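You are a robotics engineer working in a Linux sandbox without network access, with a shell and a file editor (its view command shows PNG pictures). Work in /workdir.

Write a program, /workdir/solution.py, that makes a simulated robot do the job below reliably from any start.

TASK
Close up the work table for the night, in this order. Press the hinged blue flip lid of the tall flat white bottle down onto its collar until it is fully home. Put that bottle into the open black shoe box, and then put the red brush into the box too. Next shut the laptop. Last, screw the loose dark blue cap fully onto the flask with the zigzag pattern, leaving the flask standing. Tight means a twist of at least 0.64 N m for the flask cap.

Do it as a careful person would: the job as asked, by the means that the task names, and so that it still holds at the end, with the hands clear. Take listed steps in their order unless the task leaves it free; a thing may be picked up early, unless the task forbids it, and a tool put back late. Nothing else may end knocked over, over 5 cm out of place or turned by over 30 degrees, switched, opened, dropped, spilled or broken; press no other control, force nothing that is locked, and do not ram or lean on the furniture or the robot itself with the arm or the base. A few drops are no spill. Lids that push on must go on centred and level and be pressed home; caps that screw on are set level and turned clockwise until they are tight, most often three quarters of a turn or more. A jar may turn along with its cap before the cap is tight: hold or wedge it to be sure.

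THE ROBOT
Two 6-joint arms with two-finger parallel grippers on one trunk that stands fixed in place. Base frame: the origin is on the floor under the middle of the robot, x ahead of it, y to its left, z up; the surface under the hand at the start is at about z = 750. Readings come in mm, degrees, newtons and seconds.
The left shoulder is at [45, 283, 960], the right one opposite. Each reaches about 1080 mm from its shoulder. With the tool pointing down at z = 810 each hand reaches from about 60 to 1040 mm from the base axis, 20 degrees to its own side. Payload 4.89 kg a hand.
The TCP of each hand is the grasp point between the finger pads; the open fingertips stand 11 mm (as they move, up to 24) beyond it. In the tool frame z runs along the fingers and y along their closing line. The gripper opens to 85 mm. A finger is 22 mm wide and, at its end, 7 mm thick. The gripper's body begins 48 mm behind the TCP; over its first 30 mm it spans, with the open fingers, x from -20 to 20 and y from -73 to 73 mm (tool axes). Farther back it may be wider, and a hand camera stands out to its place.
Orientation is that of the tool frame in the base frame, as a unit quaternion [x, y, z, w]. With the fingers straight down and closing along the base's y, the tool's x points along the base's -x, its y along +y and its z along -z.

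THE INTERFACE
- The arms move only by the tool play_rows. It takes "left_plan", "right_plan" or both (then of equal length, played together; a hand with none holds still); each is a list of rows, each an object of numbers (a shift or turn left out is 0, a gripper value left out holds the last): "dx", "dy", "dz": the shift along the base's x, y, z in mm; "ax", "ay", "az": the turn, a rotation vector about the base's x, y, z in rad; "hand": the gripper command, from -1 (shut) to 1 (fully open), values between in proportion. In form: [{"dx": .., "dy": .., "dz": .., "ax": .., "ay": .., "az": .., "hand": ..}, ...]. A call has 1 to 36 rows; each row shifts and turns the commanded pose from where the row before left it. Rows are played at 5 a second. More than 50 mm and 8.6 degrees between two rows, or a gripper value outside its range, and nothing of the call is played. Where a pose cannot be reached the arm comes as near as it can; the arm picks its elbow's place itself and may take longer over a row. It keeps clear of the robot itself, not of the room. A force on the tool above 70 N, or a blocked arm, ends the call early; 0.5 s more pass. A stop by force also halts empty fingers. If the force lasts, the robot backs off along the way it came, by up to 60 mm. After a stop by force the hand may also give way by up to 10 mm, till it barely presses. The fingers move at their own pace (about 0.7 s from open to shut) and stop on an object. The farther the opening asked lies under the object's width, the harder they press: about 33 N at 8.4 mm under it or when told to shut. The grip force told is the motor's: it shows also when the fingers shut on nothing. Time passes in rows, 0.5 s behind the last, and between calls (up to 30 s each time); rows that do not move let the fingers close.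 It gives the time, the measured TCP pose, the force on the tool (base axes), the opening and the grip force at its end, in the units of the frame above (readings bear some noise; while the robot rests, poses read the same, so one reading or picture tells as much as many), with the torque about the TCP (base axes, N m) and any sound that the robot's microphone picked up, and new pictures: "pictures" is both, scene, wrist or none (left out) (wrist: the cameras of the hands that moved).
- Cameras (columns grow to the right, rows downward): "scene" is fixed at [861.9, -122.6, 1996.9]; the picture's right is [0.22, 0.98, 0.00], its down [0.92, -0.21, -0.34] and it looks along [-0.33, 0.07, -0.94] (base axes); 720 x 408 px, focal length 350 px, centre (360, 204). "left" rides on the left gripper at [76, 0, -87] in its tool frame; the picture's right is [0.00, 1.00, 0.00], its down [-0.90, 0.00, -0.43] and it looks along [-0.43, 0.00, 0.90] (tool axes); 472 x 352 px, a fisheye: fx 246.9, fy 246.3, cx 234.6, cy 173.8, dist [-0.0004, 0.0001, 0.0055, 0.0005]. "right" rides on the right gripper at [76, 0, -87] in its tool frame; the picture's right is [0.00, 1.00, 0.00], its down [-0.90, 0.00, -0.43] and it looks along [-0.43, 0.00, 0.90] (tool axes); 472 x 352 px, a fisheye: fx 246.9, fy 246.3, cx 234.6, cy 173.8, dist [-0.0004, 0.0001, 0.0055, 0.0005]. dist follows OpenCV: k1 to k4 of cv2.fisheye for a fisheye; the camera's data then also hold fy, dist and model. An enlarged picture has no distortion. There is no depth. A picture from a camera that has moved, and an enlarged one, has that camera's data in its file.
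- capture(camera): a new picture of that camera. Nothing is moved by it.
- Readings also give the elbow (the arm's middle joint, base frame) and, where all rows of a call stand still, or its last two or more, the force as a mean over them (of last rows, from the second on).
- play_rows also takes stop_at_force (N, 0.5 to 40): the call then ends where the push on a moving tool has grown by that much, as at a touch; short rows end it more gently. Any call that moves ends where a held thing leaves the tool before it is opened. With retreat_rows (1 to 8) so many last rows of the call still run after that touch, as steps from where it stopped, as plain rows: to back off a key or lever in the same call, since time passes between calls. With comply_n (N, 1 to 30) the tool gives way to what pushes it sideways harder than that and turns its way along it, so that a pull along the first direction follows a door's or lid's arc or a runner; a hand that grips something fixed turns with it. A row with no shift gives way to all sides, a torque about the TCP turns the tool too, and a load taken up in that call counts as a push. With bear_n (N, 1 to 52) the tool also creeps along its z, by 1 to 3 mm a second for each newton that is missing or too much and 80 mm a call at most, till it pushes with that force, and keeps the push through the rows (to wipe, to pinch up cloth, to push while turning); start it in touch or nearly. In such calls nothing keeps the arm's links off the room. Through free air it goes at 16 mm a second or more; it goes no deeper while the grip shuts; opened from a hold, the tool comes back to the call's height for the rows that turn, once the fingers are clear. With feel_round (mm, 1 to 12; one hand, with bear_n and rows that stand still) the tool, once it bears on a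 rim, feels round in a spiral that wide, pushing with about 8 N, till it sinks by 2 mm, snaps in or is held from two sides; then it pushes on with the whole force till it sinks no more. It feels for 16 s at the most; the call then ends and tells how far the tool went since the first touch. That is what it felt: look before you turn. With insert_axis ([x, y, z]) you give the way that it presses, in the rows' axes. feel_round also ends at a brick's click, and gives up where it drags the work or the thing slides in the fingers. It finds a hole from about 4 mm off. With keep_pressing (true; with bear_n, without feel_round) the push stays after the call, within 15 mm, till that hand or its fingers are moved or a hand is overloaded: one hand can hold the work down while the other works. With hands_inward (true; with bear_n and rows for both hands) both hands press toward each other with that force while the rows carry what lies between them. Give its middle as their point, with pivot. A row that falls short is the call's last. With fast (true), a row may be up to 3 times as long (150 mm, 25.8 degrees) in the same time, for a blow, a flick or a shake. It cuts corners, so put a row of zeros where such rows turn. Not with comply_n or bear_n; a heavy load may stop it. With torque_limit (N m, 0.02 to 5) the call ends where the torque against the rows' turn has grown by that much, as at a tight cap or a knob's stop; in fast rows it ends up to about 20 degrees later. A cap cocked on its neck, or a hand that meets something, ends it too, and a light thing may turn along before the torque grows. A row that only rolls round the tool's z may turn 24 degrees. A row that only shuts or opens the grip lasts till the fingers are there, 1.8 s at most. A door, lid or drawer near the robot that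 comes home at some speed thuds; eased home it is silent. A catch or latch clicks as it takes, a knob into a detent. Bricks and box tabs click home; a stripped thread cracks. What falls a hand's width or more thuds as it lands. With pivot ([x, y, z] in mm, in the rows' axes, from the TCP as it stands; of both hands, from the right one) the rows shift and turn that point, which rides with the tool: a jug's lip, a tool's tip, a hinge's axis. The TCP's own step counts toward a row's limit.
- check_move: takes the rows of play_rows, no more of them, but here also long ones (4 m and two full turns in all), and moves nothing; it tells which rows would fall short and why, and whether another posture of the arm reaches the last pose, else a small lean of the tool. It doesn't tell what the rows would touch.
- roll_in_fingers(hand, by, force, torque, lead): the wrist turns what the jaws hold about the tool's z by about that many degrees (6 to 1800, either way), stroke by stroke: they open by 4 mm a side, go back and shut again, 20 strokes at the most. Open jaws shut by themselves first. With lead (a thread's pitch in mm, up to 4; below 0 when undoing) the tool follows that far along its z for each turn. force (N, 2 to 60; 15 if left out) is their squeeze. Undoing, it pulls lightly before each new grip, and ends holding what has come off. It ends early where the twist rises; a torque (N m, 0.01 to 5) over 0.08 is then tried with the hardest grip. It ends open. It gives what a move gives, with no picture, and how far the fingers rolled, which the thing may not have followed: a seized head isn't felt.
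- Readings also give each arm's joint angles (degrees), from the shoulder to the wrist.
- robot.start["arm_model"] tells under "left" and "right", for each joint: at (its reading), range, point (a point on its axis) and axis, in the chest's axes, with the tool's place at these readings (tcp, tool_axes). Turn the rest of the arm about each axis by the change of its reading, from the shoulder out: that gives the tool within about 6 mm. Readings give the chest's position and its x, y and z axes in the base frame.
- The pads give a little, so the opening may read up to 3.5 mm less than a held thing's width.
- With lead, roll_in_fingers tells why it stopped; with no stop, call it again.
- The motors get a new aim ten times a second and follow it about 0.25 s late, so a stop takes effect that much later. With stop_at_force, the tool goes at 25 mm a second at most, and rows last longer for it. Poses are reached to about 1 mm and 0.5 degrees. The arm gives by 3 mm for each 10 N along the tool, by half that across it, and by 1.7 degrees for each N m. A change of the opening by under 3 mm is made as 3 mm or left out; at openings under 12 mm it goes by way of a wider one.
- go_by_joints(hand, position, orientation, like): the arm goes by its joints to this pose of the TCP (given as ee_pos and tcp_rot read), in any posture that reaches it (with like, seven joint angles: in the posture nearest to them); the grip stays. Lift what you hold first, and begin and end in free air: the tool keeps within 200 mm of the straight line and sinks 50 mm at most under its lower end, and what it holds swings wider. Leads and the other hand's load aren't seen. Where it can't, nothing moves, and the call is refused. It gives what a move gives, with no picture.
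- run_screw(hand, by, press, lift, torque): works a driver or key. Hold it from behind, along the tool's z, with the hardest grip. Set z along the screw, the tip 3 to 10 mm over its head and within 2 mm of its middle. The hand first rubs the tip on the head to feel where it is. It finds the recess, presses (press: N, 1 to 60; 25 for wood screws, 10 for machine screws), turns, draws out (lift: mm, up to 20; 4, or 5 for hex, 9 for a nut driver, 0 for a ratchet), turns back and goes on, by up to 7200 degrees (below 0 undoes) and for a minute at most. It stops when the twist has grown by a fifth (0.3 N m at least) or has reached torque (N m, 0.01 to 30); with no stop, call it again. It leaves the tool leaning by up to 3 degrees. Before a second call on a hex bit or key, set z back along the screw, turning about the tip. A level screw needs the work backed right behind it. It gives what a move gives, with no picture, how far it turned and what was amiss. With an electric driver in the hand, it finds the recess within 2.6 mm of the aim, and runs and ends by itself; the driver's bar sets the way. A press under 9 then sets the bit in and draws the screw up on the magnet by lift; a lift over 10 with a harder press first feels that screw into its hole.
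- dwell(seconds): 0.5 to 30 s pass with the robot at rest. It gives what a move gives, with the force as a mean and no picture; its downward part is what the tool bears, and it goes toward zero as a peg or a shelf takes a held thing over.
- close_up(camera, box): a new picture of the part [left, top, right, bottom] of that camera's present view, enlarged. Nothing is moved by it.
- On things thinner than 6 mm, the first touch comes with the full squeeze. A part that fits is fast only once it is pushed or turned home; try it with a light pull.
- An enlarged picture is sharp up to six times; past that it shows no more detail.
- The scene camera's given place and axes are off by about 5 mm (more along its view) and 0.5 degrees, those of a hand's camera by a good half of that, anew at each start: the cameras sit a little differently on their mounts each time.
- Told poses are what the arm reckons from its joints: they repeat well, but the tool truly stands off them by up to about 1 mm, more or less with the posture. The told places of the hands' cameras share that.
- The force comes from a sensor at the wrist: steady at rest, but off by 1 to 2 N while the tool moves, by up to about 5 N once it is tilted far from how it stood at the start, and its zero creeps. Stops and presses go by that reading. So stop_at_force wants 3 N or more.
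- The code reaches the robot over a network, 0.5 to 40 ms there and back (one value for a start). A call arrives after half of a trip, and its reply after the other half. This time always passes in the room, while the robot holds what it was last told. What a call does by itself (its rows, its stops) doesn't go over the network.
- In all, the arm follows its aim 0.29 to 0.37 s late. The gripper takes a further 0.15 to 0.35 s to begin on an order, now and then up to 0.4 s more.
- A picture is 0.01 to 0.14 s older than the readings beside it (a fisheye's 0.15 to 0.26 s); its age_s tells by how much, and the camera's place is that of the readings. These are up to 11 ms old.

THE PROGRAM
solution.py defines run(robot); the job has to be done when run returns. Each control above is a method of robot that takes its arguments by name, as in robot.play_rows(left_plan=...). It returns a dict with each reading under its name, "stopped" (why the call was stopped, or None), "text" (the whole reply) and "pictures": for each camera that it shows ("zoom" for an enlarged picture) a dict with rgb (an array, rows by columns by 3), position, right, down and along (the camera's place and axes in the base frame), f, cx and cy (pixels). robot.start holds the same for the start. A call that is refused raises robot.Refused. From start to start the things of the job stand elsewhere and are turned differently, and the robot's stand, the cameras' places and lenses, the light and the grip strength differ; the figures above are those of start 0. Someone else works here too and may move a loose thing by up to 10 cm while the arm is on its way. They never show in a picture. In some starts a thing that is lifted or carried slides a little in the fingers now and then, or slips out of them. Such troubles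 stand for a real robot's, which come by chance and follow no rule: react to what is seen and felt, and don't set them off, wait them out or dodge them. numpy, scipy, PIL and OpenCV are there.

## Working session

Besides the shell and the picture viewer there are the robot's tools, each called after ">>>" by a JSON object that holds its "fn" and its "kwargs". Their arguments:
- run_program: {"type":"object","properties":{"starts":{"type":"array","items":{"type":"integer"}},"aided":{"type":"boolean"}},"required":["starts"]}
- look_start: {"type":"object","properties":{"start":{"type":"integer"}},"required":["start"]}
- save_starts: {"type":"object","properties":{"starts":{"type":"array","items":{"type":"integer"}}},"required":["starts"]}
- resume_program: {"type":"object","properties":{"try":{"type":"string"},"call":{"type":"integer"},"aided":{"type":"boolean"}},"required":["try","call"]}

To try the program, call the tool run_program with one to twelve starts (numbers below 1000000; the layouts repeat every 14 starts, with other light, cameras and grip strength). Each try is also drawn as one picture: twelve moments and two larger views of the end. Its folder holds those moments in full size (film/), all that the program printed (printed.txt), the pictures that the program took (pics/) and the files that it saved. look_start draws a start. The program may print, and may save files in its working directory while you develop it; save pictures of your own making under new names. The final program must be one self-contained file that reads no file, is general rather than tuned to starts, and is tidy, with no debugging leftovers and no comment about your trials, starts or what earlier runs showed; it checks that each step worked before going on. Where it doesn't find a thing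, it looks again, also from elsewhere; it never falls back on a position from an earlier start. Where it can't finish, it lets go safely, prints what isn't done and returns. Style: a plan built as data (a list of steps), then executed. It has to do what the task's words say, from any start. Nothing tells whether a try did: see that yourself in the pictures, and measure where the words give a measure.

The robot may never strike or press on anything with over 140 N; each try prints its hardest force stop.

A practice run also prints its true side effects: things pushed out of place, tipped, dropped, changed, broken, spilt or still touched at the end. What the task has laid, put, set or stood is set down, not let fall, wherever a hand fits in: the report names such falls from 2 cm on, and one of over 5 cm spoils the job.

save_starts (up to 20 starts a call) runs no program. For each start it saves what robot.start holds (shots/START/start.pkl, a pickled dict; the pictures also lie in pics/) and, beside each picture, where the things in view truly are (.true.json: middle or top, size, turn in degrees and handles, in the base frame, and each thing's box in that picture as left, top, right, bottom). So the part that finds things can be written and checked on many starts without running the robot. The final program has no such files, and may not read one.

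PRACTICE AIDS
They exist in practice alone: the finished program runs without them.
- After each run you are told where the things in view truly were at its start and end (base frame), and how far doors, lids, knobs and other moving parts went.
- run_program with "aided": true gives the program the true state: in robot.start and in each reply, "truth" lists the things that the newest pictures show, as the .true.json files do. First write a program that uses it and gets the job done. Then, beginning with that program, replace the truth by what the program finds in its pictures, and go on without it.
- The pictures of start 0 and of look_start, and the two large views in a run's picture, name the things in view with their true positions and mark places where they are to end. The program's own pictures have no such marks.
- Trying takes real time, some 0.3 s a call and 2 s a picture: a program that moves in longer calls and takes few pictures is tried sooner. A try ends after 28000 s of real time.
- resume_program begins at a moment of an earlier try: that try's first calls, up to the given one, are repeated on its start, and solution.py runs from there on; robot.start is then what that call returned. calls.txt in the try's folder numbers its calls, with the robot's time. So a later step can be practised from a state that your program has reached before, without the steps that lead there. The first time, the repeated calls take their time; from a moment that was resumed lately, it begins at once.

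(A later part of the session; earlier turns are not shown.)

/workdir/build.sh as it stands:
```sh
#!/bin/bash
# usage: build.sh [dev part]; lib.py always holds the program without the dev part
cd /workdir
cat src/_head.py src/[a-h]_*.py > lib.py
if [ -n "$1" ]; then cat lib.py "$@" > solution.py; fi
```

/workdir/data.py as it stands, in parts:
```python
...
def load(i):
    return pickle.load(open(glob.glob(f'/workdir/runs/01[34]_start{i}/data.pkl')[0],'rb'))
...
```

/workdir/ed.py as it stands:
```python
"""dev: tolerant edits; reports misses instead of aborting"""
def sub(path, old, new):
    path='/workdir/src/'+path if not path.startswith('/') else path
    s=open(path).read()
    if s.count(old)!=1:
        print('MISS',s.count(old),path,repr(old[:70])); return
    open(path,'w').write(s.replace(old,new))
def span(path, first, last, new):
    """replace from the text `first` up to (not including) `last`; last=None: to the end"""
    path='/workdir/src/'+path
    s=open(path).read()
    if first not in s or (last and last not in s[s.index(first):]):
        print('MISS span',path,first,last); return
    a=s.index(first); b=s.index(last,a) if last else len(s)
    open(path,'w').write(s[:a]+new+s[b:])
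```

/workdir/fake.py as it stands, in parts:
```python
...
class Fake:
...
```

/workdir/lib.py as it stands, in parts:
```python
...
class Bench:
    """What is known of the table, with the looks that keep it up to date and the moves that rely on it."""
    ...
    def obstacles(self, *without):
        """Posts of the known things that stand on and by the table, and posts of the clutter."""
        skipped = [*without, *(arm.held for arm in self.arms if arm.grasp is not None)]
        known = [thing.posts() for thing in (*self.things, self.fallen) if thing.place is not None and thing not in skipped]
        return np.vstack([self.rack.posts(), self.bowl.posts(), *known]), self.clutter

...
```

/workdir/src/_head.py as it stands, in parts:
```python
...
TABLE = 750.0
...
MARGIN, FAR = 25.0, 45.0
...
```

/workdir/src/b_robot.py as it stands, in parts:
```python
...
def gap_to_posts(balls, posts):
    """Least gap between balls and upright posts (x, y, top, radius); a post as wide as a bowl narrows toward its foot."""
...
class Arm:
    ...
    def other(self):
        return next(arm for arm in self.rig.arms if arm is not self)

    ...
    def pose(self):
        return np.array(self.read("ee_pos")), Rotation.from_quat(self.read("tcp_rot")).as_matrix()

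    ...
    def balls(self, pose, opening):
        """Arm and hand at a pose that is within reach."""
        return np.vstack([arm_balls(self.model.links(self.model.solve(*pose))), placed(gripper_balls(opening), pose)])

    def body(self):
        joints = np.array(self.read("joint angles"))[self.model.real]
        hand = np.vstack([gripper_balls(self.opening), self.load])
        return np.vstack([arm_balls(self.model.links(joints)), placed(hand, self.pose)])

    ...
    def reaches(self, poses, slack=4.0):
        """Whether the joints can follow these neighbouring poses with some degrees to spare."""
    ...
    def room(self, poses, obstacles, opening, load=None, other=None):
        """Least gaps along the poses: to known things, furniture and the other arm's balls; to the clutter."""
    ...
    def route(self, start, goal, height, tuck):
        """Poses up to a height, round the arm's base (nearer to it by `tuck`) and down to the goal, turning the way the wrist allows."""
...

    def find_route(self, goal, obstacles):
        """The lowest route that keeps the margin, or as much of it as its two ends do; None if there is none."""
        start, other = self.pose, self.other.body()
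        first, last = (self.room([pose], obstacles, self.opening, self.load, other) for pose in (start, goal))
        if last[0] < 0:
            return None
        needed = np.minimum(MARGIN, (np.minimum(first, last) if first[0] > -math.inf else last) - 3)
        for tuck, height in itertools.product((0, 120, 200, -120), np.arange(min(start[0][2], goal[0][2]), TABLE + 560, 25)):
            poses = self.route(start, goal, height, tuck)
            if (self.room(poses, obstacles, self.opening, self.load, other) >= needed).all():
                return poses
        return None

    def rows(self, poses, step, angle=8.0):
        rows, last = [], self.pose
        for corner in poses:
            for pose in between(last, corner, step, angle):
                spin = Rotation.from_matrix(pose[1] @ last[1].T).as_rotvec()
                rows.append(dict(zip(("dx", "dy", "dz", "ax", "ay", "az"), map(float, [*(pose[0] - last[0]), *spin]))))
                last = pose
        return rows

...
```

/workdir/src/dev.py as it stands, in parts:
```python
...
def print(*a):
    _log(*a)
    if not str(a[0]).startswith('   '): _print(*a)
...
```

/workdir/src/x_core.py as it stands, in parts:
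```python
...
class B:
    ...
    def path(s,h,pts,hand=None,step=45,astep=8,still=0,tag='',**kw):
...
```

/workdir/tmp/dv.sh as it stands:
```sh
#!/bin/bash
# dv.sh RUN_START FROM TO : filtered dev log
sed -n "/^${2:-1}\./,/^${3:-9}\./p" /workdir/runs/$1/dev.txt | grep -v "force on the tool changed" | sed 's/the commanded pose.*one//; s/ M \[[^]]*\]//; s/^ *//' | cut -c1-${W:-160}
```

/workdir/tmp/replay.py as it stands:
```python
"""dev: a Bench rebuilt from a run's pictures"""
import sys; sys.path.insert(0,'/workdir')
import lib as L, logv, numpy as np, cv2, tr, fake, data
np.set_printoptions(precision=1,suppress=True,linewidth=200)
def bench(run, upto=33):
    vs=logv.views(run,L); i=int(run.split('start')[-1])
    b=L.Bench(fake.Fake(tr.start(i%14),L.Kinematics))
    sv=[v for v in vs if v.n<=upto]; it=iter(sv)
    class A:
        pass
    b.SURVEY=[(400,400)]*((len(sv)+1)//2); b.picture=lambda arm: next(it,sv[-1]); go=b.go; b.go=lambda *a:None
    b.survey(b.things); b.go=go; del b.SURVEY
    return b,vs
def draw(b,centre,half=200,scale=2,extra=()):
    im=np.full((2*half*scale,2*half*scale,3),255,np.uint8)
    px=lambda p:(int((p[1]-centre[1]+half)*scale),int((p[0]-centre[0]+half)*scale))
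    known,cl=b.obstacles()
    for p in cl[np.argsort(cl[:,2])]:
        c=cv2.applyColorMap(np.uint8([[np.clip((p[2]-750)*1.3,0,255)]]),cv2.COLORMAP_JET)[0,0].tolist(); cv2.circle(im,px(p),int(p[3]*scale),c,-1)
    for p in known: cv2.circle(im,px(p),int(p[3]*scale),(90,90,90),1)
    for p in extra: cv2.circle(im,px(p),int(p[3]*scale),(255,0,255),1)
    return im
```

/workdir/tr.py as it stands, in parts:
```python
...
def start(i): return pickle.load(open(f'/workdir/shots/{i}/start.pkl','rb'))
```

>>> {"fn": "run_program", "kwargs": {"starts": [50,51,52,53,54,55,56,57], "aided": true}}

```text
start 50: the program ran to its end; ended at 217 s after 181 calls; force stops 0; side effects: none; picture: runs/042_start50/film.png
truly, at the start (base frame, mm): cream cleaner flip lid middle [545.0, -30.0, 974.0], turned to 110.0 degrees (shut 0.0, open 150.0); cream cleaner middle [570.0, -13.0, 853.0], turned 123.0 degrees; shoe box middle [538.0, 328.0, 808.0], turned 130.0 degrees; red sole brush middle [726.0, 9.0, 770.0], turned 78.0 degrees; laptop lid middle [778.0, 268.0, 866.0], turned to 111.0 degrees (shut 0.0, open 111.0); zigzag-patterned flask middle [434.0, -146.0, 850.0], turned -143.0 degrees; foam cleaner pump middle [696.0, 77.0, 908.0], slid to -0.0 (shut 0.0, open 13.0); pump collar middle [700.0, 79.0, 823.0], turned -60.0 degrees
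truly, at the end (base frame, mm): cream cleaner flip lid middle [545.0, -30.0, 974.0], turned to 110.0 degrees (shut 0.0, open 150.0); cream cleaner middle [570.0, -13.0, 853.0], turned 123.0 degrees; shoe box middle [538.0, 328.0, 808.0], turned 130.0 degrees; red sole brush middle [726.0, 9.0, 770.0], turned 78.0 degrees; laptop lid middle [778.0, 268.0, 866.0], turned to 111.0 degrees (shut 0.0, open 111.0); zigzag-patterned flask middle [434.0, -146.0, 850.0], turned -143.0 degrees; stiff nylon shoe brush middle [725.0, -408.0, 768.0], turned 99.0 degrees; flask cap middle [500.0, -350.0, 761.0], turned 90.0 degrees; tongue of the black left trainer middle [748.0, -581.0, 838.0], turned to -0.0 degrees (shut 0.0, open 50.0); narrow detail brush middle [732.0, -327.0, 755.0], turned 107.0 degrees; horsehair shoe brush middle [721.0, -476.0, 772.0], turned 99.0 degrees; steel bowl middle [737.0, -144.0, 798.0], turned 90.0 degrees
truly, parts that move: cream cleaner flip lid turns from 0 (shut) to 150 (open) degrees: 110 at the start, 110 to 110 on the way, 110 at the end; laptop lid turns from 0 (shut) to 111 (open) degrees: 111 at the start, 111 to 111 on the way, 111 at the end; foam cleaner pump slides from 0 (shut) to 13 (open) mm: -0 at the start, -0 to -0 on the way, -0 at the end; tongue of the black right trainer turns from 0 (shut) to 50 (open) degrees: -0 at the start, -0 to -0 on the way, -0 at the end; tongue of the black left trainer turns from 0 (shut) to 50 (open) degrees: -0 at the start, -0 to -0 on the way, -0 at the end
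1. find the things on the table
  the right arm has no free way
  the right arm has no free way
  the right arm has no free way
  the right arm has no free way
  the right arm has no free way
  the right arm has no free way
  the right arm has no free way
  the right arm has no free way
  the right arm has no free way
  the right arm has no free way
  the right arm has no free way
  the right arm has no free way
  the right arm has no free way
  the right arm has no free way
  the right arm has no free way
  the right arm has no free way
  the right arm has no free way
  the right arm has no free way
  the right arm has no free way
  the right arm has no free way
  the right arm has no free way
  the right arm has no free way
  the right arm has no free way
  the right arm has no free way
Not done: find the things on the table; press the bottle's flip lid home; put the bottle into the box; put the brush into the box; shut the laptop; screw the cap onto the flask

start 51: the program ran to its end; ended at 216 s after 181 calls; force stops 0; side effects: none; picture: runs/042_start51/film.png
truly, at the start (base frame, mm): cream cleaner flip lid middle [325.0, 116.0, 974.0], turned to 110.0 degrees (shut 0.0, open 150.0); cream cleaner middle [296.0, 125.0, 853.0], turned -107.0 degrees; shoe box middle [529.0, 395.0, 808.0], turned 167.0 degrees; red sole brush middle [676.0, 59.0, 770.0], turned 78.0 degrees; laptop lid middle [728.0, 318.0, 866.0], turned to 111.0 degrees (shut 0.0, open 111.0); zigzag-patterned flask middle [474.0, -95.0, 850.0], turned -126.0 degrees; foam cleaner pump middle [646.0, 127.0, 908.0], slid to -0.0 (shut 0.0, open 13.0)
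truly, at the end (base frame, mm): cream cleaner flip lid middle [325.0, 116.0, 974.0], turned to 110.0 degrees (shut 0.0, open 150.0); cream cleaner middle [296.0, 125.0, 853.0], turned -107.0 degrees; shoe box middle [529.0, 395.0, 808.0], turned 167.0 degrees; red sole brush middle [676.0, 59.0, 770.0], turned 78.0 degrees; laptop lid middle [728.0, 318.0, 866.0], turned to 111.0 degrees (shut 0.0, open 111.0); zigzag-patterned flask middle [474.0, -95.0, 850.0], turned -126.0 degrees; tongue of the black left trainer middle [698.0, -531.0, 838.0], turned to -0.0 degrees (shut 0.0, open 50.0); stiff nylon shoe brush middle [675.0, -358.0, 768.0], turned 99.0 degrees; horsehair shoe brush middle [671.0, -426.0, 772.0], turned 99.0 degrees; dark grey towel middle [943.0, -544.0, 1272.0], its own corners [[1179.0, -498.0, 1024.0], [719.0, -541.0, 1045.0], [708.0, -589.0, 1023.0], [1157.0, -511.0, 1042.0]], 5% lying open; narrow detail brush middle [682.0, -277.0, 755.0], turned 107.0 degrees; flask cap middle [450.0, -300.0, 761.0], turned 90.0 degrees; black left trainer middle [696.0, -529.0, 811.0], turned 98.0 degrees
truly, parts that move: cream cleaner flip lid turns from 0 (shut) to 150 (open) degrees: 110 at the start, 110 to 110 on the way, 110 at the end; laptop lid turns from 0 (shut) to 111 (open) degrees: 111 at the start, 111 to 111 on the way, 111 at the end; foam cleaner pump slides from 0 (shut) to 13 (open) mm: -0 at the start, -0 to -0 on the way, -0 at the end; tongue of the black right trainer turns from 0 (shut) to 50 (open) degrees: -0 at the start, -0 to -0 on the way, -0 at the end; tongue of the black left trainer turns from 0 (shut) to 50 (open) degrees: -0 at the start, -0 to -0 on the way, -0 at the end
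1. find the things on the table
  the right arm has no free way
  the right arm has no free way
  the right arm has no free way
  the right arm has no free way
  the right arm has no free way
  the right arm has no free way
  the right arm has no free way
  the right arm has no free way
  the right arm has no free way
  the right arm has no free way
  the right arm has no free way
  the right arm has no free way
  the right arm has no free way
  the right arm has no free way
  the right arm has no free way
  the right arm has no free way
  the right arm has no free way
  the right arm has no free way
  the right arm has no free way
  the right arm has no free way
  the right arm has no free way
  the right arm has no free way
  the right arm has no free way
  the right arm has no free way
Not done: find the things on the table; press the bottle's flip lid home; put the bottle into the box; put the brush into the box; shut the laptop; screw the cap onto the flask

start 52: the program ran to its end; ended at 695 s after 373 calls; force stops 0; side effects: none; picture: runs/042_start52/film.png
truly, at the start (base frame, mm): cream cleaner flip lid middle [373.0, -214.0, 974.0], turned to 110.0 degrees (shut 0.0, open 150.0); cream cleaner middle [343.0, -220.0, 853.0], turned -78.0 degrees; shoe box middle [428.0, 386.0, 808.0], turned -39.0 degrees; red sole brush middle [676.0, 9.0, 770.0], turned 78.0 degrees; laptop lid middle [728.0, 268.0, 866.0], turned to 111.0 degrees (shut 0.0, open 111.0); zigzag-patterned flask middle [434.0, -89.0, 850.0], turned -152.0 degrees; foam cleaner pump middle [646.0, 77.0, 908.0], slid to -0.0 (shut 0.0, open 13.0); pump collar middle [650.0, 79.0, 823.0], turned -60.0 degrees; foam cleaner bottle middle [650.0, 79.0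, 812.0], turned -60.0 degrees
truly, at the end (base frame, mm): cream cleaner flip lid middle [350.0, 447.0, 964.0], turned to -0.0 degrees (shut 0.0, open 150.0); cream cleaner middle [350.0, 447.0, 857.0], turned -129.0 degrees; shoe box middle [428.0, 386.0, 808.0], turned -39.0 degrees; red sole brush middle [458.0, 360.0, 774.0], turned 51.0 degrees; laptop lid middle [873.0, 228.0, 771.0], turned to -0.0 degrees (shut 0.0, open 111.0); zigzag-patterned flask middle [434.0, -89.0, 850.0], turned -166.0 degrees
truly, parts that move: cream cleaner flip lid turns from 0 (shut) to 150 (open) degrees: 110 at the start, -0 to 110 on the way, -0 at the end; laptop lid turns from 0 (shut) to 111 (open) degrees: 111 at the start, -0 to 111 on the way, -0 at the end; foam cleaner pump slides from 0 (shut) to 13 (open) mm: -0 at the start, -0 to -0 on the way, -0 at the end; laptop grave key slides from 0 (shut) to 2 (open) mm: -0 at the start, -0 to -0 on the way, -0 at the end; laptop one key slides from 0 (shut) to 2 (open) mm: -0 at the start, -0 to -0 on the way, -0 at the end; laptop f three key slides from 0 (shut) to 2 (open) mm: -0 at the start, -0 to -0 on the way, -0 at the end; laptop two key slides from 0 (shut) to 2 (open) mm: -0 at the start, -0 to -0 on the way, -0 at the end; laptop f four key slides from 0 (shut) to 2 (open) mm: -0 at the start, -0 to -0 on the way, -0 at the end
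1. find the things on the table
2. press the bottle's flip lid home
  the flip lid was pressed down to +0.1 mm from home
3. put the bottle into the box
4. put the brush into the box
  the brush is no longer where it was
5. shut the laptop
  the laptop's lid was pressed down to +1.9 mm from shut
6. screw the cap onto the flask
  the cap met a twist of 0.92 N m after 362 degrees
7. take the hands clear
Done.

start 53: the program ran to its end; ended at 1196 s after 675 calls; force stops 0; side effects: none; picture: runs/042_start53/film.png
truly, at the start (base frame, mm): cream cleaner flip lid middle [481.0, -114.0, 974.0], turned to 110.0 degrees (shut 0.0, open 150.0); cream cleaner middle [463.0, -139.0, 853.0], turned -36.0 degrees; shoe box middle [497.0, 350.0, 808.0], turned -56.0 degrees; red sole brush middle [618.0, 124.0, 770.0], turned 97.0 degrees; laptop lid middle [778.0, 218.0, 866.0], turned to 111.0 degrees (shut 0.0, open 111.0); zigzag-patterned flask middle [467.0, -489.0, 850.0], turned -102.0 degrees; foam cleaner pump middle [696.0, 27.0, 908.0], slid to -0.0 (shut 0.0, open 13.0); pump collar middle [700.0, 29.0, 823.0], turned -60.0 degrees; foam cleaner bottle middle [700.0, 29.0, 812.0], turned -60.0 degrees
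truly, at the end (base frame, mm): cream cleaner flip lid middle [553.0, 268.0, 964.0], turned to -0.0 degrees (shut 0.0, open 150.0); cream cleaner middle [553.0, 269.0, 857.0], turned 35.0 degrees; shoe box middle [497.0, 350.0, 808.0], turned -56.0 degrees; red sole brush middle [468.0, 390.0, 774.0], turned 35.0 degrees; laptop lid middle [923.0, 178.0, 771.0], turned to -0.0 degrees (shut 0.0, open 111.0); zigzag-patterned flask middle [466.0, -492.0, 850.0], turned -108.0 degrees; flask cap middle [466.0, -492.0, 962.0], turned -54.0 degrees
truly, parts that move: cream cleaner flip lid turns from 0 (shut) to 150 (open) degrees: 110 at the start, -0 to 110 on the way, -0 at the end; laptop lid turns from 0 (shut) to 111 (open) degrees: 111 at the start, -0 to 111 on the way, -0 at the end; foam cleaner pump slides from 0 (shut) to 13 (open) mm: -0 at the start, -0 to -0 on the way, -0 at the end; laptop grave key slides from 0 (shut) to 2 (open) mm: -0 at the start, -0 to -0 on the way, -0 at the end; laptop tab key slides from 0 (shut) to 2 (open) mm: -0 at the start, -0 to -0 on the way, -0 at the end; laptop caps key slides from 0 (shut) to 2 (open) mm: -0 at the start, -0 to -0 on the way, -0 at the end; laptop shift key slides from 0 (shut) to 2 (open) mm: -0 at the start, -0 to -0 on the way, -0 at the end; laptop space key slides from 0 (shut) to 2 (open) mm: -0 at the start, -0 to -0 on the way, -0 at the end
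1. find the things on the table
2. press the bottle's flip lid home
  the flip lid was pressed down to +0.2 mm from home
3. put the bottle into the box
4. put the brush into the box
5. shut the laptop
  the laptop's lid was pressed down to +2.4 mm from shut
6. screw the cap onto the flask
  there is no room to take the cap
  there is no room to take the cap
  there is no room to take the cap
  there is no room to take the cap
  there is no room to take the cap
  there is no room to take the cap
  there is no room to take the cap
  the cap met a twist of 0.92 N m after 353 degrees
7. take the hands clear
Done.

start 54: the program ran to its end; ended at 217 s after 181 calls; force stops 0; side effects: none; picture: runs/042_start54/film.png
truly, at the start (base frame, mm): cream cleaner flip lid middle [328.0, -4.0, 974.0], turned to 110.0 degrees (shut 0.0, open 150.0); cream cleaner middle [345.0, 21.0, 853.0], turned 146.0 degrees; shoe box middle [505.0, 381.0, 808.0], turned 146.0 degrees; red sole brush middle [676.0, 9.0, 770.0], turned 78.0 degrees; laptop lid middle [728.0, 268.0, 866.0], turned to 111.0 degrees (shut 0.0, open 111.0); zigzag-patterned flask middle [515.0, -148.0, 850.0], turned 91.0 degrees; foam cleaner pump middle [646.0, 77.0, 908.0], slid to -0.0 (shut 0.0, open 13.0); pump collar middle [650.0, 79.0, 823.0], turned -60.0 degrees; steel bowl middle [687.0, -144.0, 798.0], turned 90.0 degrees; foam cleaner bottle middle [650.0, 79.0, 812.0], turned -60.0 degrees; flask cap middle [450.0, -350.0, 761.0], turned 90.0 degrees; narrow detail brush middle [682.0, -327.0, 755.0], turned 107.0 degrees
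truly, at the end (base frame, mm): cream cleaner flip lid middle [328.0, -4.0, 974.0], turned to 110.0 degrees (shut 0.0, open 150.0); cream cleaner middle [345.0, 21.0, 853.0], turned 146.0 degrees; shoe box middle [505.0, 381.0, 808.0], turned 146.0 degrees; red sole brush middle [676.0, 9.0, 770.0], turned 78.0 degrees; laptop lid middle [728.0, 268.0, 866.0], turned to 111.0 degrees (shut 0.0, open 111.0); zigzag-patterned flask middle [515.0, -148.0, 850.0], turned 91.0 degrees; stiff nylon shoe brush middle [675.0, -408.0, 768.0], turned 99.0 degrees; tongue of the black left trainer middle [698.0, -581.0, 838.0], turned to -0.0 degrees (shut 0.0, open 50.0); narrow detail brush middle [682.0, -327.0, 755.0], turned 107.0 degrees; horsehair shoe brush middle [671.0, -476.0, 772.0], turned 99.0 degrees; steel bowl middle [687.0, -144.0, 798.0], turned 90.0 degrees; dark grey towel middle [943.0, -594.0, 1272.0], its own corners [[1179.0, -548.0, 1024.0], [719.0, -591.0, 1045.0], [708.0, -639.0, 1023.0], [1157.0, -561.0, 1042.0]], 5% lying open; flask cap middle [450.0, -350.0, 761.0], turned 90.0 degrees
truly, parts that move: cream cleaner flip lid turns from 0 (shut) to 150 (open) degrees: 110 at the start, 110 to 110 on the way, 110 at the end; laptop lid turns from 0 (shut) to 111 (open) degrees: 111 at the start, 111 to 111 on the way, 111 at the end; foam cleaner pump slides from 0 (shut) to 13 (open) mm: -0 at the start, -0 to -0 on the way, -0 at the end; tongue of the black right trainer turns from 0 (shut) to 50 (open) degrees: -0 at the start, -0 to -0 on the way, -0 at the end; tongue of the black left trainer turns from 0 (shut) to 50 (open) degrees: -0 at the start, -0 to -0 on the way, -0 at the end
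1. find the things on the table
  the right arm has no free way
  the right arm has no free way
  the right arm has no free way
  the right arm has no free way
  the right arm has no free way
  the right arm has no free way
  the right arm has no free way
  the right arm has no free way
  the right arm has no free way
  the right arm has no free way
  the right arm has no free way
  the right arm has no free way
  the right arm has no free way
  the right arm has no free way
  the right arm has no free way
  the right arm has no free way
  the right arm has no free way
  the right arm has no free way
  the right arm has no free way
  the right arm has no free way
  the right arm has no free way
  the right arm has no free way
  the right arm has no free way
  the right arm has no free way
Not done: find the things on the table; press the bottle's flip lid home; put the bottle into the box; put the brush into the box; shut the laptop; screw the cap onto the flask

start 55: the program ran to its end; ended at 210 s after 181 calls; force stops 0; side effects: none; picture: runs/042_start55/film.png
truly, at the start (base frame, mm): cream cleaner flip lid middle [512.0, 210.0, 974.0], turned to 110.0 degrees (shut 0.0, open 150.0); cream cleaner middle [508.0, 180.0, 853.0], turned -7.0 degrees; shoe box middle [472.0, 423.0, 808.0], turned 159.0 degrees; red sole brush middle [726.0, 9.0, 770.0], turned 78.0 degrees; laptop lid middle [778.0, 268.0, 866.0], turned to 111.0 degrees (shut 0.0, open 111.0); zigzag-patterned flask middle [497.0, -146.0, 850.0], turned -86.0 degrees; foam cleaner pump middle [696.0, 77.0, 908.0], slid to -0.0 (shut 0.0, open 13.0); pump collar middle [700.0, 79.0, 823.0], turned -60.0 degrees; steel bowl middle [737.0, -144.0, 798.0], turned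 90.0 degrees
truly, at the end (base frame, mm): cream cleaner flip lid middle [512.0, 210.0, 974.0], turned to 110.0 degrees (shut 0.0, open 150.0); cream cleaner middle [508.0, 180.0, 853.0], turned -7.0 degrees; shoe box middle [472.0, 423.0, 808.0], turned 159.0 degrees; red sole brush middle [726.0, 9.0, 770.0], turned 78.0 degrees; laptop lid middle [778.0, 268.0, 866.0], turned to 111.0 degrees (shut 0.0, open 111.0); zigzag-patterned flask middle [497.0, -146.0, 850.0], turned -86.0 degrees; stiff nylon shoe brush middle [725.0, -408.0, 768.0], turned 99.0 degrees; flask cap middle [500.0, -350.0, 761.0], turned 90.0 degrees; tongue of the black left trainer middle [748.0, -581.0, 838.0], turned to -0.0 degrees (shut 0.0, open 50.0); narrow detail brush middle [732.0, -327.0, 755.0], turned 107.0 degrees; horsehair shoe brush middle [721.0, -476.0, 772.0], turned 99.0 degrees; steel bowl middle [737.0, -144.0, 798.0], turned 90.0 degrees
truly, parts that move: cream cleaner flip lid turns from 0 (shut) to 150 (open) degrees: 110 at the start, 110 to 110 on the way, 110 at the end; laptop lid turns from 0 (shut) to 111 (open) degrees: 111 at the start, 111 to 111 on the way, 111 at the end; foam cleaner pump slides from 0 (shut) to 13 (open) mm: -0 at the start, -0 to -0 on the way, -0 at the end; tongue of the black right trainer turns from 0 (shut) to 50 (open) degrees: -0 at the start, -0 to -0 on the way, -0 at the end; tongue of the black left trainer turns from 0 (shut) to 50 (open) degrees: -0 at the start, -0 to -0 on the way, -0 at the end
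1. find the things on the table
  the right arm has no free way
  the right arm has no free way
  the right arm has no free way
  the right arm has no free way
  the right arm has no free way
  the right arm has no free way
  the right arm has no free way
  the right arm has no free way
  the right arm has no free way
  the right arm has no free way
  the right arm has no free way
  the right arm has no free way
  the right arm has no free way
  the right arm has no free way
  the right arm has no free way
  the right arm has no free way
  the right arm has no free way
  the right arm has no free way
  the right arm has no free way
  the right arm has no free way
  the right arm has no free way
  the right arm has no free way
  the right arm has no free way
  the right arm has no free way
Not done: find the things on the table; press the bottle's flip lid home; put the bottle into the box; put the brush into the box; shut the laptop; screw the cap onto the flask

start 56: the program ran to its end; ended at 222 s after 181 calls; force stops 0; side effects: none; picture: runs/042_start56/film.png
truly, at the start (base frame, mm): cream cleaner flip lid middle [360.0, 52.0, 974.0], turned to 110.0 degrees (shut 0.0, open 150.0); cream cleaner middle [385.0, 35.0, 853.0], turned 56.0 degrees; shoe box middle [456.0, 375.0, 808.0], turned -173.0 degrees; red sole brush middle [726.0, 9.0, 770.0], turned 78.0 degrees; laptop lid middle [778.0, 268.0, 866.0], turned to 111.0 degrees (shut 0.0, open 111.0); zigzag-patterned flask middle [522.0, -465.0, 850.0], turned 49.0 degrees; foam cleaner pump middle [696.0, 77.0, 908.0], slid to -0.0 (shut 0.0, open 13.0); pump collar middle [700.0, 79.0, 823.0], turned -60.0 degrees; foam cleaner bottle middle [700.0, 79.0, 812.0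], turned -60.0 degrees
truly, at the end (base frame, mm): cream cleaner flip lid middle [360.0, 52.0, 974.0], turned to 110.0 degrees (shut 0.0, open 150.0); cream cleaner middle [385.0, 35.0, 853.0], turned 56.0 degrees; shoe box middle [456.0, 375.0, 808.0], turned -173.0 degrees; red sole brush middle [726.0, 9.0, 770.0], turned 78.0 degrees; laptop lid middle [778.0, 268.0, 866.0], turned to 111.0 degrees (shut 0.0, open 111.0); zigzag-patterned flask middle [522.0, -465.0, 850.0], turned 49.0 degrees; stiff nylon shoe brush middle [725.0, -408.0, 768.0], turned 99.0 degrees; flask cap middle [500.0, -350.0, 761.0], turned 90.0 degrees; tongue of the black left trainer middle [748.0, -581.0, 838.0], turned to -0.0 degrees (shut 0.0, open 50.0); narrow detail brush middle [732.0, -327.0, 755.0], turned 107.0 degrees; horsehair shoe brush middle [721.0, -476.0, 772.0], turned 99.0 degrees; steel bowl middle [737.0, -144.0, 798.0], turned 90.0 degrees
truly, parts that move: cream cleaner flip lid turns from 0 (shut) to 150 (open) degrees: 110 at the start, 110 to 110 on the way, 110 at the end; laptop lid turns from 0 (shut) to 111 (open) degrees: 111 at the start, 111 to 111 on the way, 111 at the end; foam cleaner pump slides from 0 (shut) to 13 (open) mm: -0 at the start, -0 to -0 on the way, -0 at the end; tongue of the black right trainer turns from 0 (shut) to 50 (open) degrees: -0 at the start, -0 to -0 on the way, -0 at the end; tongue of the black left trainer turns from 0 (shut) to 50 (open) degrees: -0 at the start, -0 to -0 on the way, -0 at the end
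1. find the things on the table
  the right arm has no free way
  the right arm has no free way
  the right arm has no free way
  the right arm has no free way
  the right arm has no free way
  the right arm has no free way
  the right arm has no free way
  the right arm has no free way
  the right arm has no free way
  the right arm has no free way
  the right arm has no free way
  the right arm has no free way
  the right arm has no free way
  the right arm has no free way
  the right arm has no free way
  the right arm has no free way
  the right arm has no free way
  the right arm has no free way
  the right arm has no free way
  the right arm has no free way
  the right arm has no free way
  the right arm has no free way
  the right arm has no free way
  the right arm has no free way
Not done: find the things on the table; press the bottle's flip lid home; put the bottle into the box; put the brush into the box; shut the laptop; screw the cap onto the flask

start 57: the program ran to its end; ended at 216 s after 181 calls; force stops 0; side effects: none; picture: runs/042_start57/film.png
truly, at the start (base frame, mm): cream cleaner flip lid middle [514.0, 150.0, 974.0], turned to 110.0 degrees (shut 0.0, open 150.0); cream cleaner middle [543.0, 141.0, 853.0], turned 74.0 degrees; shoe box middle [435.0, 434.0, 808.0], turned -165.0 degrees; red sole brush middle [676.0, 9.0, 770.0], turned 79.0 degrees; laptop lid middle [727.0, 268.0, 866.0], turned to 111.0 degrees (shut 0.0, open 111.0); zigzag-patterned flask middle [453.0, -151.0, 850.0], turned 52.0 degrees; foam cleaner pump middle [646.0, 77.0, 908.0], slid to -0.0 (shut 0.0, open 13.0); pump collar middle [650.0, 79.0, 823.0], turned -60.0 degrees
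truly, at the end (base frame, mm): cream cleaner flip lid middle [514.0, 150.0, 974.0], turned to 110.0 degrees (shut 0.0, open 150.0); cream cleaner middle [543.0, 141.0, 853.0], turned 74.0 degrees; shoe box middle [435.0, 434.0, 808.0], turned -165.0 degrees; red sole brush middle [676.0, 9.0, 770.0], turned 79.0 degrees; laptop lid middle [727.0, 268.0, 866.0], turned to 111.0 degrees (shut 0.0, open 111.0); zigzag-patterned flask middle [453.0, -151.0, 850.0], turned 52.0 degrees; stiff nylon shoe brush middle [675.0, -408.0, 768.0], turned 99.0 degrees; tongue of the black left trainer middle [698.0, -581.0, 838.0], turned to -0.0 degrees (shut 0.0, open 50.0); narrow detail brush middle [682.0, -327.0, 755.0], turned 107.0 degrees; horsehair shoe brush middle [671.0, -476.0, 772.0], turned 99.0 degrees; steel bowl middle [687.0, -143.0, 798.0], turned 90.0 degrees; dark grey towel middle [943.0, -593.0, 1272.0], its own corners [[1179.0, -547.0, 1024.0], [719.0, -591.0, 1045.0], [708.0, -638.0, 1023.0], [1158.0, -561.0, 1042.0]], 5% lying open; flask cap middle [450.0, -350.0, 761.0], turned 90.0 degrees
truly, parts that move: cream cleaner flip lid turns from 0 (shut) to 150 (open) degrees: 110 at the start, 110 to 110 on the way, 110 at the end; laptop lid turns from 0 (shut) to 111 (open) degrees: 111 at the start, 111 to 111 on the way, 111 at the end; foam cleaner pump slides from 0 (shut) to 13 (open) mm: -0 at the start, -0 to -0 on the way, -0 at the end; tongue of the black right trainer turns from 0 (shut) to 50 (open) degrees: -0 at the start, -0 to -0 on the way, -0 at the end; tongue of the black left trainer turns from 0 (shut) to 50 (open) degrees: -0 at the start, -0 to -0 on the way, -0 at the end
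1. find the things on the table
  the right arm has no free way
  the right arm has no free way
  the right arm has no free way
  the right arm has no free way
  the right arm has no free way
  the right arm has no free way
  the right arm has no free way
  the right arm has no free way
  the right arm has no free way
  the right arm has no free way
  the right arm has no free way
  the right arm has no free way
  the right arm has no free way
  the right arm has no free way
  the right arm has no free way
  the right arm has no free way
  the right arm has no free way
  the right arm has no free way
  the right arm has no free way
  the right arm has no free way
  the right arm has no free way
  the right arm has no free way
  the right arm has no free way
  the right arm has no free way
Not done: find the things on the table; press the bottle's flip lid home; put the bottle into the box; put the brush into the box; shut the laptop; screw the cap onto the flask
```

```bash
cd /workdir; cat fake.py; cat tr.py; ls shots | tr '\n' ' '; cat > tmp/t64.py <<'E'
import sys,time,itertools; sys.path.insert(0,'/workdir/tmp')
from replay import *
log,_=logv.load('042_start50'); print([(l[0],l[2]['camera']) for l in log][:14])
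b=L.Bench(fake.Fake(tr.start(8),L.Kinematics)); b.rig.state.update(log[-1][4]); a=b.arms[1]
print(a.pose[0],b.arms[0].pose[0]); ob=b.obstacles(); other=a.other.body()
print([a.room([p],ob,85,None,other) for p in (a.pose,a.parking)])
for tuck in (0,120,200,-120):
  for h in (1160,1210,1260):
    ps=a.route(a.pose,a.parking,h,tuck); print(tuck,h,a.room(ps,ob,85,None,other),[round(L.gap_to_posts(a.balls(p,85),ob[0])) for p in ps] if a.reaches(ps) else None)
E
python3 tmp/t64.py
```

```text
"""kinematic stand-in for the robot (dev only)"""
import numpy as np, copy
from scipy.spatial.transform import Rotation
class Fake:
    class Refused(Exception): pass
    def __init__(s, start, K):
        s.start=start; s.st=dict(start); s.K={n:K(start['arm_model'][n],np.array(start['chest position'])) for n in ('left','right')}; s.rows=0; s.log=[]
    def play_rows(s, left_plan=None, right_plan=None, **k):
        for n,pl in (('left',left_plan),('right',right_plan)):
            if not pl: continue
            assert len(pl)<=36
            p=np.array(s.st[n+'_ee_pos'],float); R=Rotation.from_quat(s.st[n+'_tcp_rot'])
            for r in pl:
                d=np.array([r.get(a,0) for a in ('dx','dy','dz')]); w=np.array([r.get(a,0) for a in ('ax','ay','az')])
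                assert np.linalg.norm(d)<=50 and np.degrees(np.linalg.norm(w))<=8.6,(d,w)
                p=p+d; R=Rotation.from_rotvec(w)*R; s.rows+=1
                if 'hand' in r: s.st[n+'_grip_width']=(r['hand']+1)*42.5
            q=s.K[n].solve(p,R.as_matrix()); j=np.zeros(7); j[s.K[n].real]=q
            s.st.update({n+'_ee_pos':p.tolist(),n+'_tcp_rot':R.as_quat().tolist(),n+'_joint angles':j.tolist()})
        s.st['stopped']=None
        return dict(s.st)
    def dwell(s,seconds): return dict(s.st)
    def capture(s,camera): return dict(s.st)
import json,glob,pickle
def truth(i):
    d={}
    for c in ('scene','left','right'):
        for t in json.load(open(f'/workdir/shots/{i}/pics/000_{c}.true.json'))['things']:
            d.setdefault(t['name'],t)
    return d
def start(i): return pickle.load(open(f'/workdir/shots/{i}/start.pkl','rb'))
0 1 10 11 12 13 2 3 4 5 6 7 8 9 [(4, 'right'), (7, 'right'), (10, 'right'), (13, 'right'), (16, 'right'), (19, 'right'), (22, 'right'), (25, 'right'), (28, 'right'), (31, 'right'), (34, 'right'), (37, 'right'), (40, 'right'), (43, 'right')]
[ 610.1 -349.9 1160.3] [ 307.4  694.7 1189.7]
[array([29.6, 45. ]), array([45., 45.])]
0 1160 [-50.  45.] [1, -19, -25, -9, -2, -29, -50, -50, -23, 15, 45, 45, 45]
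0 1210 [-50.  45.] [30, 30, 1, -19, -25, -9, -2, -29, -50, -50, -23, 15, 45, 45, 45, 45]
0 1260 [-50.  45.] [30, 30, 30, 1, -19, -25, -9, -2, -29, -50, -50, -23, 15, 45, 45, 45, 45, 45]
120 1160 [ 6.9 45. ] [11, 7, 22, 41, 19, 16, 8, 14, 29, 45, 45, 45, 45]
120 1210 [ 6.9 45. ] [30, 30, 11, 7, 22, 41, 19, 16, 8, 14, 29, 45, 45, 45, 45, 45]
120 1260 [ 6.9 45. ] [30, 30, 30, 11, 7, 22, 41, 19, 16, 8, 14, 29, 45, 45, 45, 45, 45, 45]
200 1160 [15. 45.] [15, 18, 40, 45, 45, 45, 45, 45, 45, 45, 45, 45, 45, 45]
200 1210 [15. 45.] [30, 30, 15, 18, 40, 45, 45, 45, 45, 45, 45, 45, 45, 45, 45, 45, 45]
200 1260 [15. 45.] [30, 30, 30, 15, 18, 40, 45, 45, 45, 45, 45, 45, 45, 45, 45, 45, 45, 45, 45]
-120 1160 [-52.  45.] [4, -23, -48, -52, -52, -52, -52, -52, -52, -52, -32, -12, 11, 40, 45, 45]
-120 1210 [-52.  45.] [30, 30, 4, -23, -48, -52, -52, -52, -52, -52, -52, -52, -32, -12, 11, 40, 45, 45, 45]
-120 1260 [-52.  45.] [30, 30, 30, 4, -23, -48, -52, -52, -52, -52, -52, -52, -52, -32, -12, 11, 40, 45, 45, 45, 45]
```

```bash
cd /workdir; python3 - <<'E'
from ed import *
span('b_robot.py','    def find_route(self, goal, obstacles):','    def rows(self, poses','''    def find_route(self, goal, obstacles):
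        """The lowest route that keeps the margin, or as much of it as its ends do; else the roomiest that is safe, or None."""
        start, other = self.pose, self.other.body()
        first, last = (self.room([pose], obstacles, self.opening, self.load, other) for pose in (start, goal))
        if last[0] < 0:
            return None
        wanted = np.minimum(MARGIN, (np.minimum(first, last) if first[0] > -math.inf else last) - 3)
        tight = []
        for tuck, height in itertools.product((0, 120, 200, -120), np.arange(min(start[0][2], goal[0][2]), TABLE + 560, 25)):
            poses = self.route(start, goal, height, tuck)
            room = self.room(poses, obstacles, self.opening, self.load, other)
            if (room >= wanted).all():
                return poses
            if (room >= np.minimum(wanted - 5, 8)).all() and (room >= np.minimum(wanted, 0)).all():
                tight.append(((room - wanted).min(), poses))
        return max(tight, key=lambda each: each[0], default=(0, None))[1]

''')
E
./build.sh src/dev.py; W=150 tmp/dv.sh 042_start53 6 7 | grep -v "flask tcp" | head -34;  W=150 tmp/dv.sh 042_start53 6 7 | grep -v "flask tcp" | grep -A9 "find 5[6-9].. cap" | tail -12
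```

```text
6. screw the cap onto the flask
[find 224] cap 3v True q0.87 [ 500. -400.] err [-0.2 -0.2]
[find 233] flask 3v True q0.90 [ 467. -489.] err [-0.5  0.2]
[best] hold the flask and turn the cap: 113 of 12/72 ['left'] [-68]
[best] take the cap: 48 of 3/3 ['right'] [0]
[hold 247 t=430.6] cap tcp [ 500. -400.  782.] w 64.8 g 39.0 F [1.0, -0.4, -0.4] in hand [ 0. -0. 10.] tilt 0
[hold 248 t=433.6] cap tcp [ 499. -400. 1004.] w 64.8 g 39.7 F [1.2, -0.4, -1.1] in hand [ 0. -0. 10.] tilt 1
[best] lay the cap down: 108 of 96/113 [] []
[hold 249 t=440.6] cap tcp [ 561. -110.  797.] w 64.8 g 38.7 F [0.9, -0.4, 0.6] in hand [ 0.  0. 10.] tilt 0
[hold 250 t=441.4] cap tcp [ 560. -110.  791.] w 64.8 g 38.7 F [0.5, -0.3, 0.6] in hand [1. 0. 9.] tilt 0
[hold 251 t=443.7] cap tcp [ 559. -110.  772.] w 64.8 g 38.9 F [1.3, 0.5, 2.0] in hand [-0.  0. 10.] tilt 1
[hold 252 t=444.7] cap tcp [ 560. -110.  772.] w 64.8 g 38.5 F [1.3, 0.1, 1.7] in hand [-0.  0. 10.] tilt 1
[hold 253 t=446.1] cap tcp [ 560. -110.  772.] w 82.4 g 0.1 F [1.3, -0.4, 0.5] in hand [-0.  0. 11.] tilt 0
[find 264] cap 3v True q0.87 [ 559. -110.] err [-0.9 -0.1]
[best] take the cap: -inf of 0/24 [] [0]
there is no room to take the cap
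[find 301] cap 3v True q0.87 [ 560. -110.] err [-0.5  0.1]
[find 310] flask 3v True q0.87 [ 467. -489.] err [ 0.1 -0.5]
[best] hold the flask and turn the cap: 108 of 12/72 ['left'] [-68]
[best] take the cap: -inf of 0/24 [] [0]
there is no room to take the cap
[find 347] cap 3v True q0.87 [ 559. -110.] err [-0.9  0.5]
[find 356] flask 3v True q0.88 [ 467. -490.] err [ 0.3 -0.8]
[best] hold the flask and turn the cap: 108 of 12/72 ['left'] [-68]
[best] take the cap: -inf of 0/24 [] [0]
there is no room to take the cap
[find 393] cap 3v True q0.86 [ 559. -110.] err [-0.6  0.2]
[find 402] flask 3v True q0.89 [ 467. -490.] err [ 0.1 -0.2]
[best] hold the flask and turn the cap: 108 of 12/72 ['left'] [-68]
[best] take the cap: -inf of 0/24 [] [0]
there is no room to take the cap
[find 441] cap 3v True q0.87 [ 559. -110.] err [-0.6 -0. ]
[find 450] flask 3v True q0.88 [ 467. -490.] err [-0.   0.1]
[best] hold the flask and turn the cap: 108 of 12/72 ['left'] [-68]
[find 585] cap 3v True q0.87 [ 560. -110.] err [-0.5  0. ]
[find 594] flask 3v True q0.88 [ 466. -491.] err [ 0.3 -0.4]
[best] hold the flask and turn the cap: 108 of 12/72 ['left'] [-68]
[best] take the cap: 35 of 2/24 [] [0]
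[hold 637 t=1099.2] cap tcp [ 559. -110.  781.] w 64.8 g 39.6 F [1.1, 0.1, 0.7] in hand [-1. -0. 10.] tilt 1
[hold 638 t=1100.6] cap tcp [ 560. -110.  854.] w 64.8 g 39.6 F [1.2, 0.4, 0.8] in hand [-1.  0. 11.] tilt 1
[hold 639 t=1101.4] cap tcp [ 562. -127.  853.] w 64.8 g 39.5 F [1.1, 1.1, 0.7] in hand [-1.  1. 10.] tilt 1
[hold 640 t=1109.1] cap tcp [ 466. -492. 1012.] w 64.8 g 39.9 F [1.9, 0.1, 0.3] in hand [-1.  0. 10.] tilt 1
[hold 641 t=1110.3] cap tcp [ 465. -491.  997.] w 64.8 g 39.4 F [1.9, 0.0, 1.7] in hand [-0.  0. 10.] tilt 1
[hold 642 t=1111.1] cap tcp [ 464. -492.  998.] w 64.8 g 39.9 F [1.3, 0.3, 0.7] in hand [-0.  0. 10.] tilt 1
```

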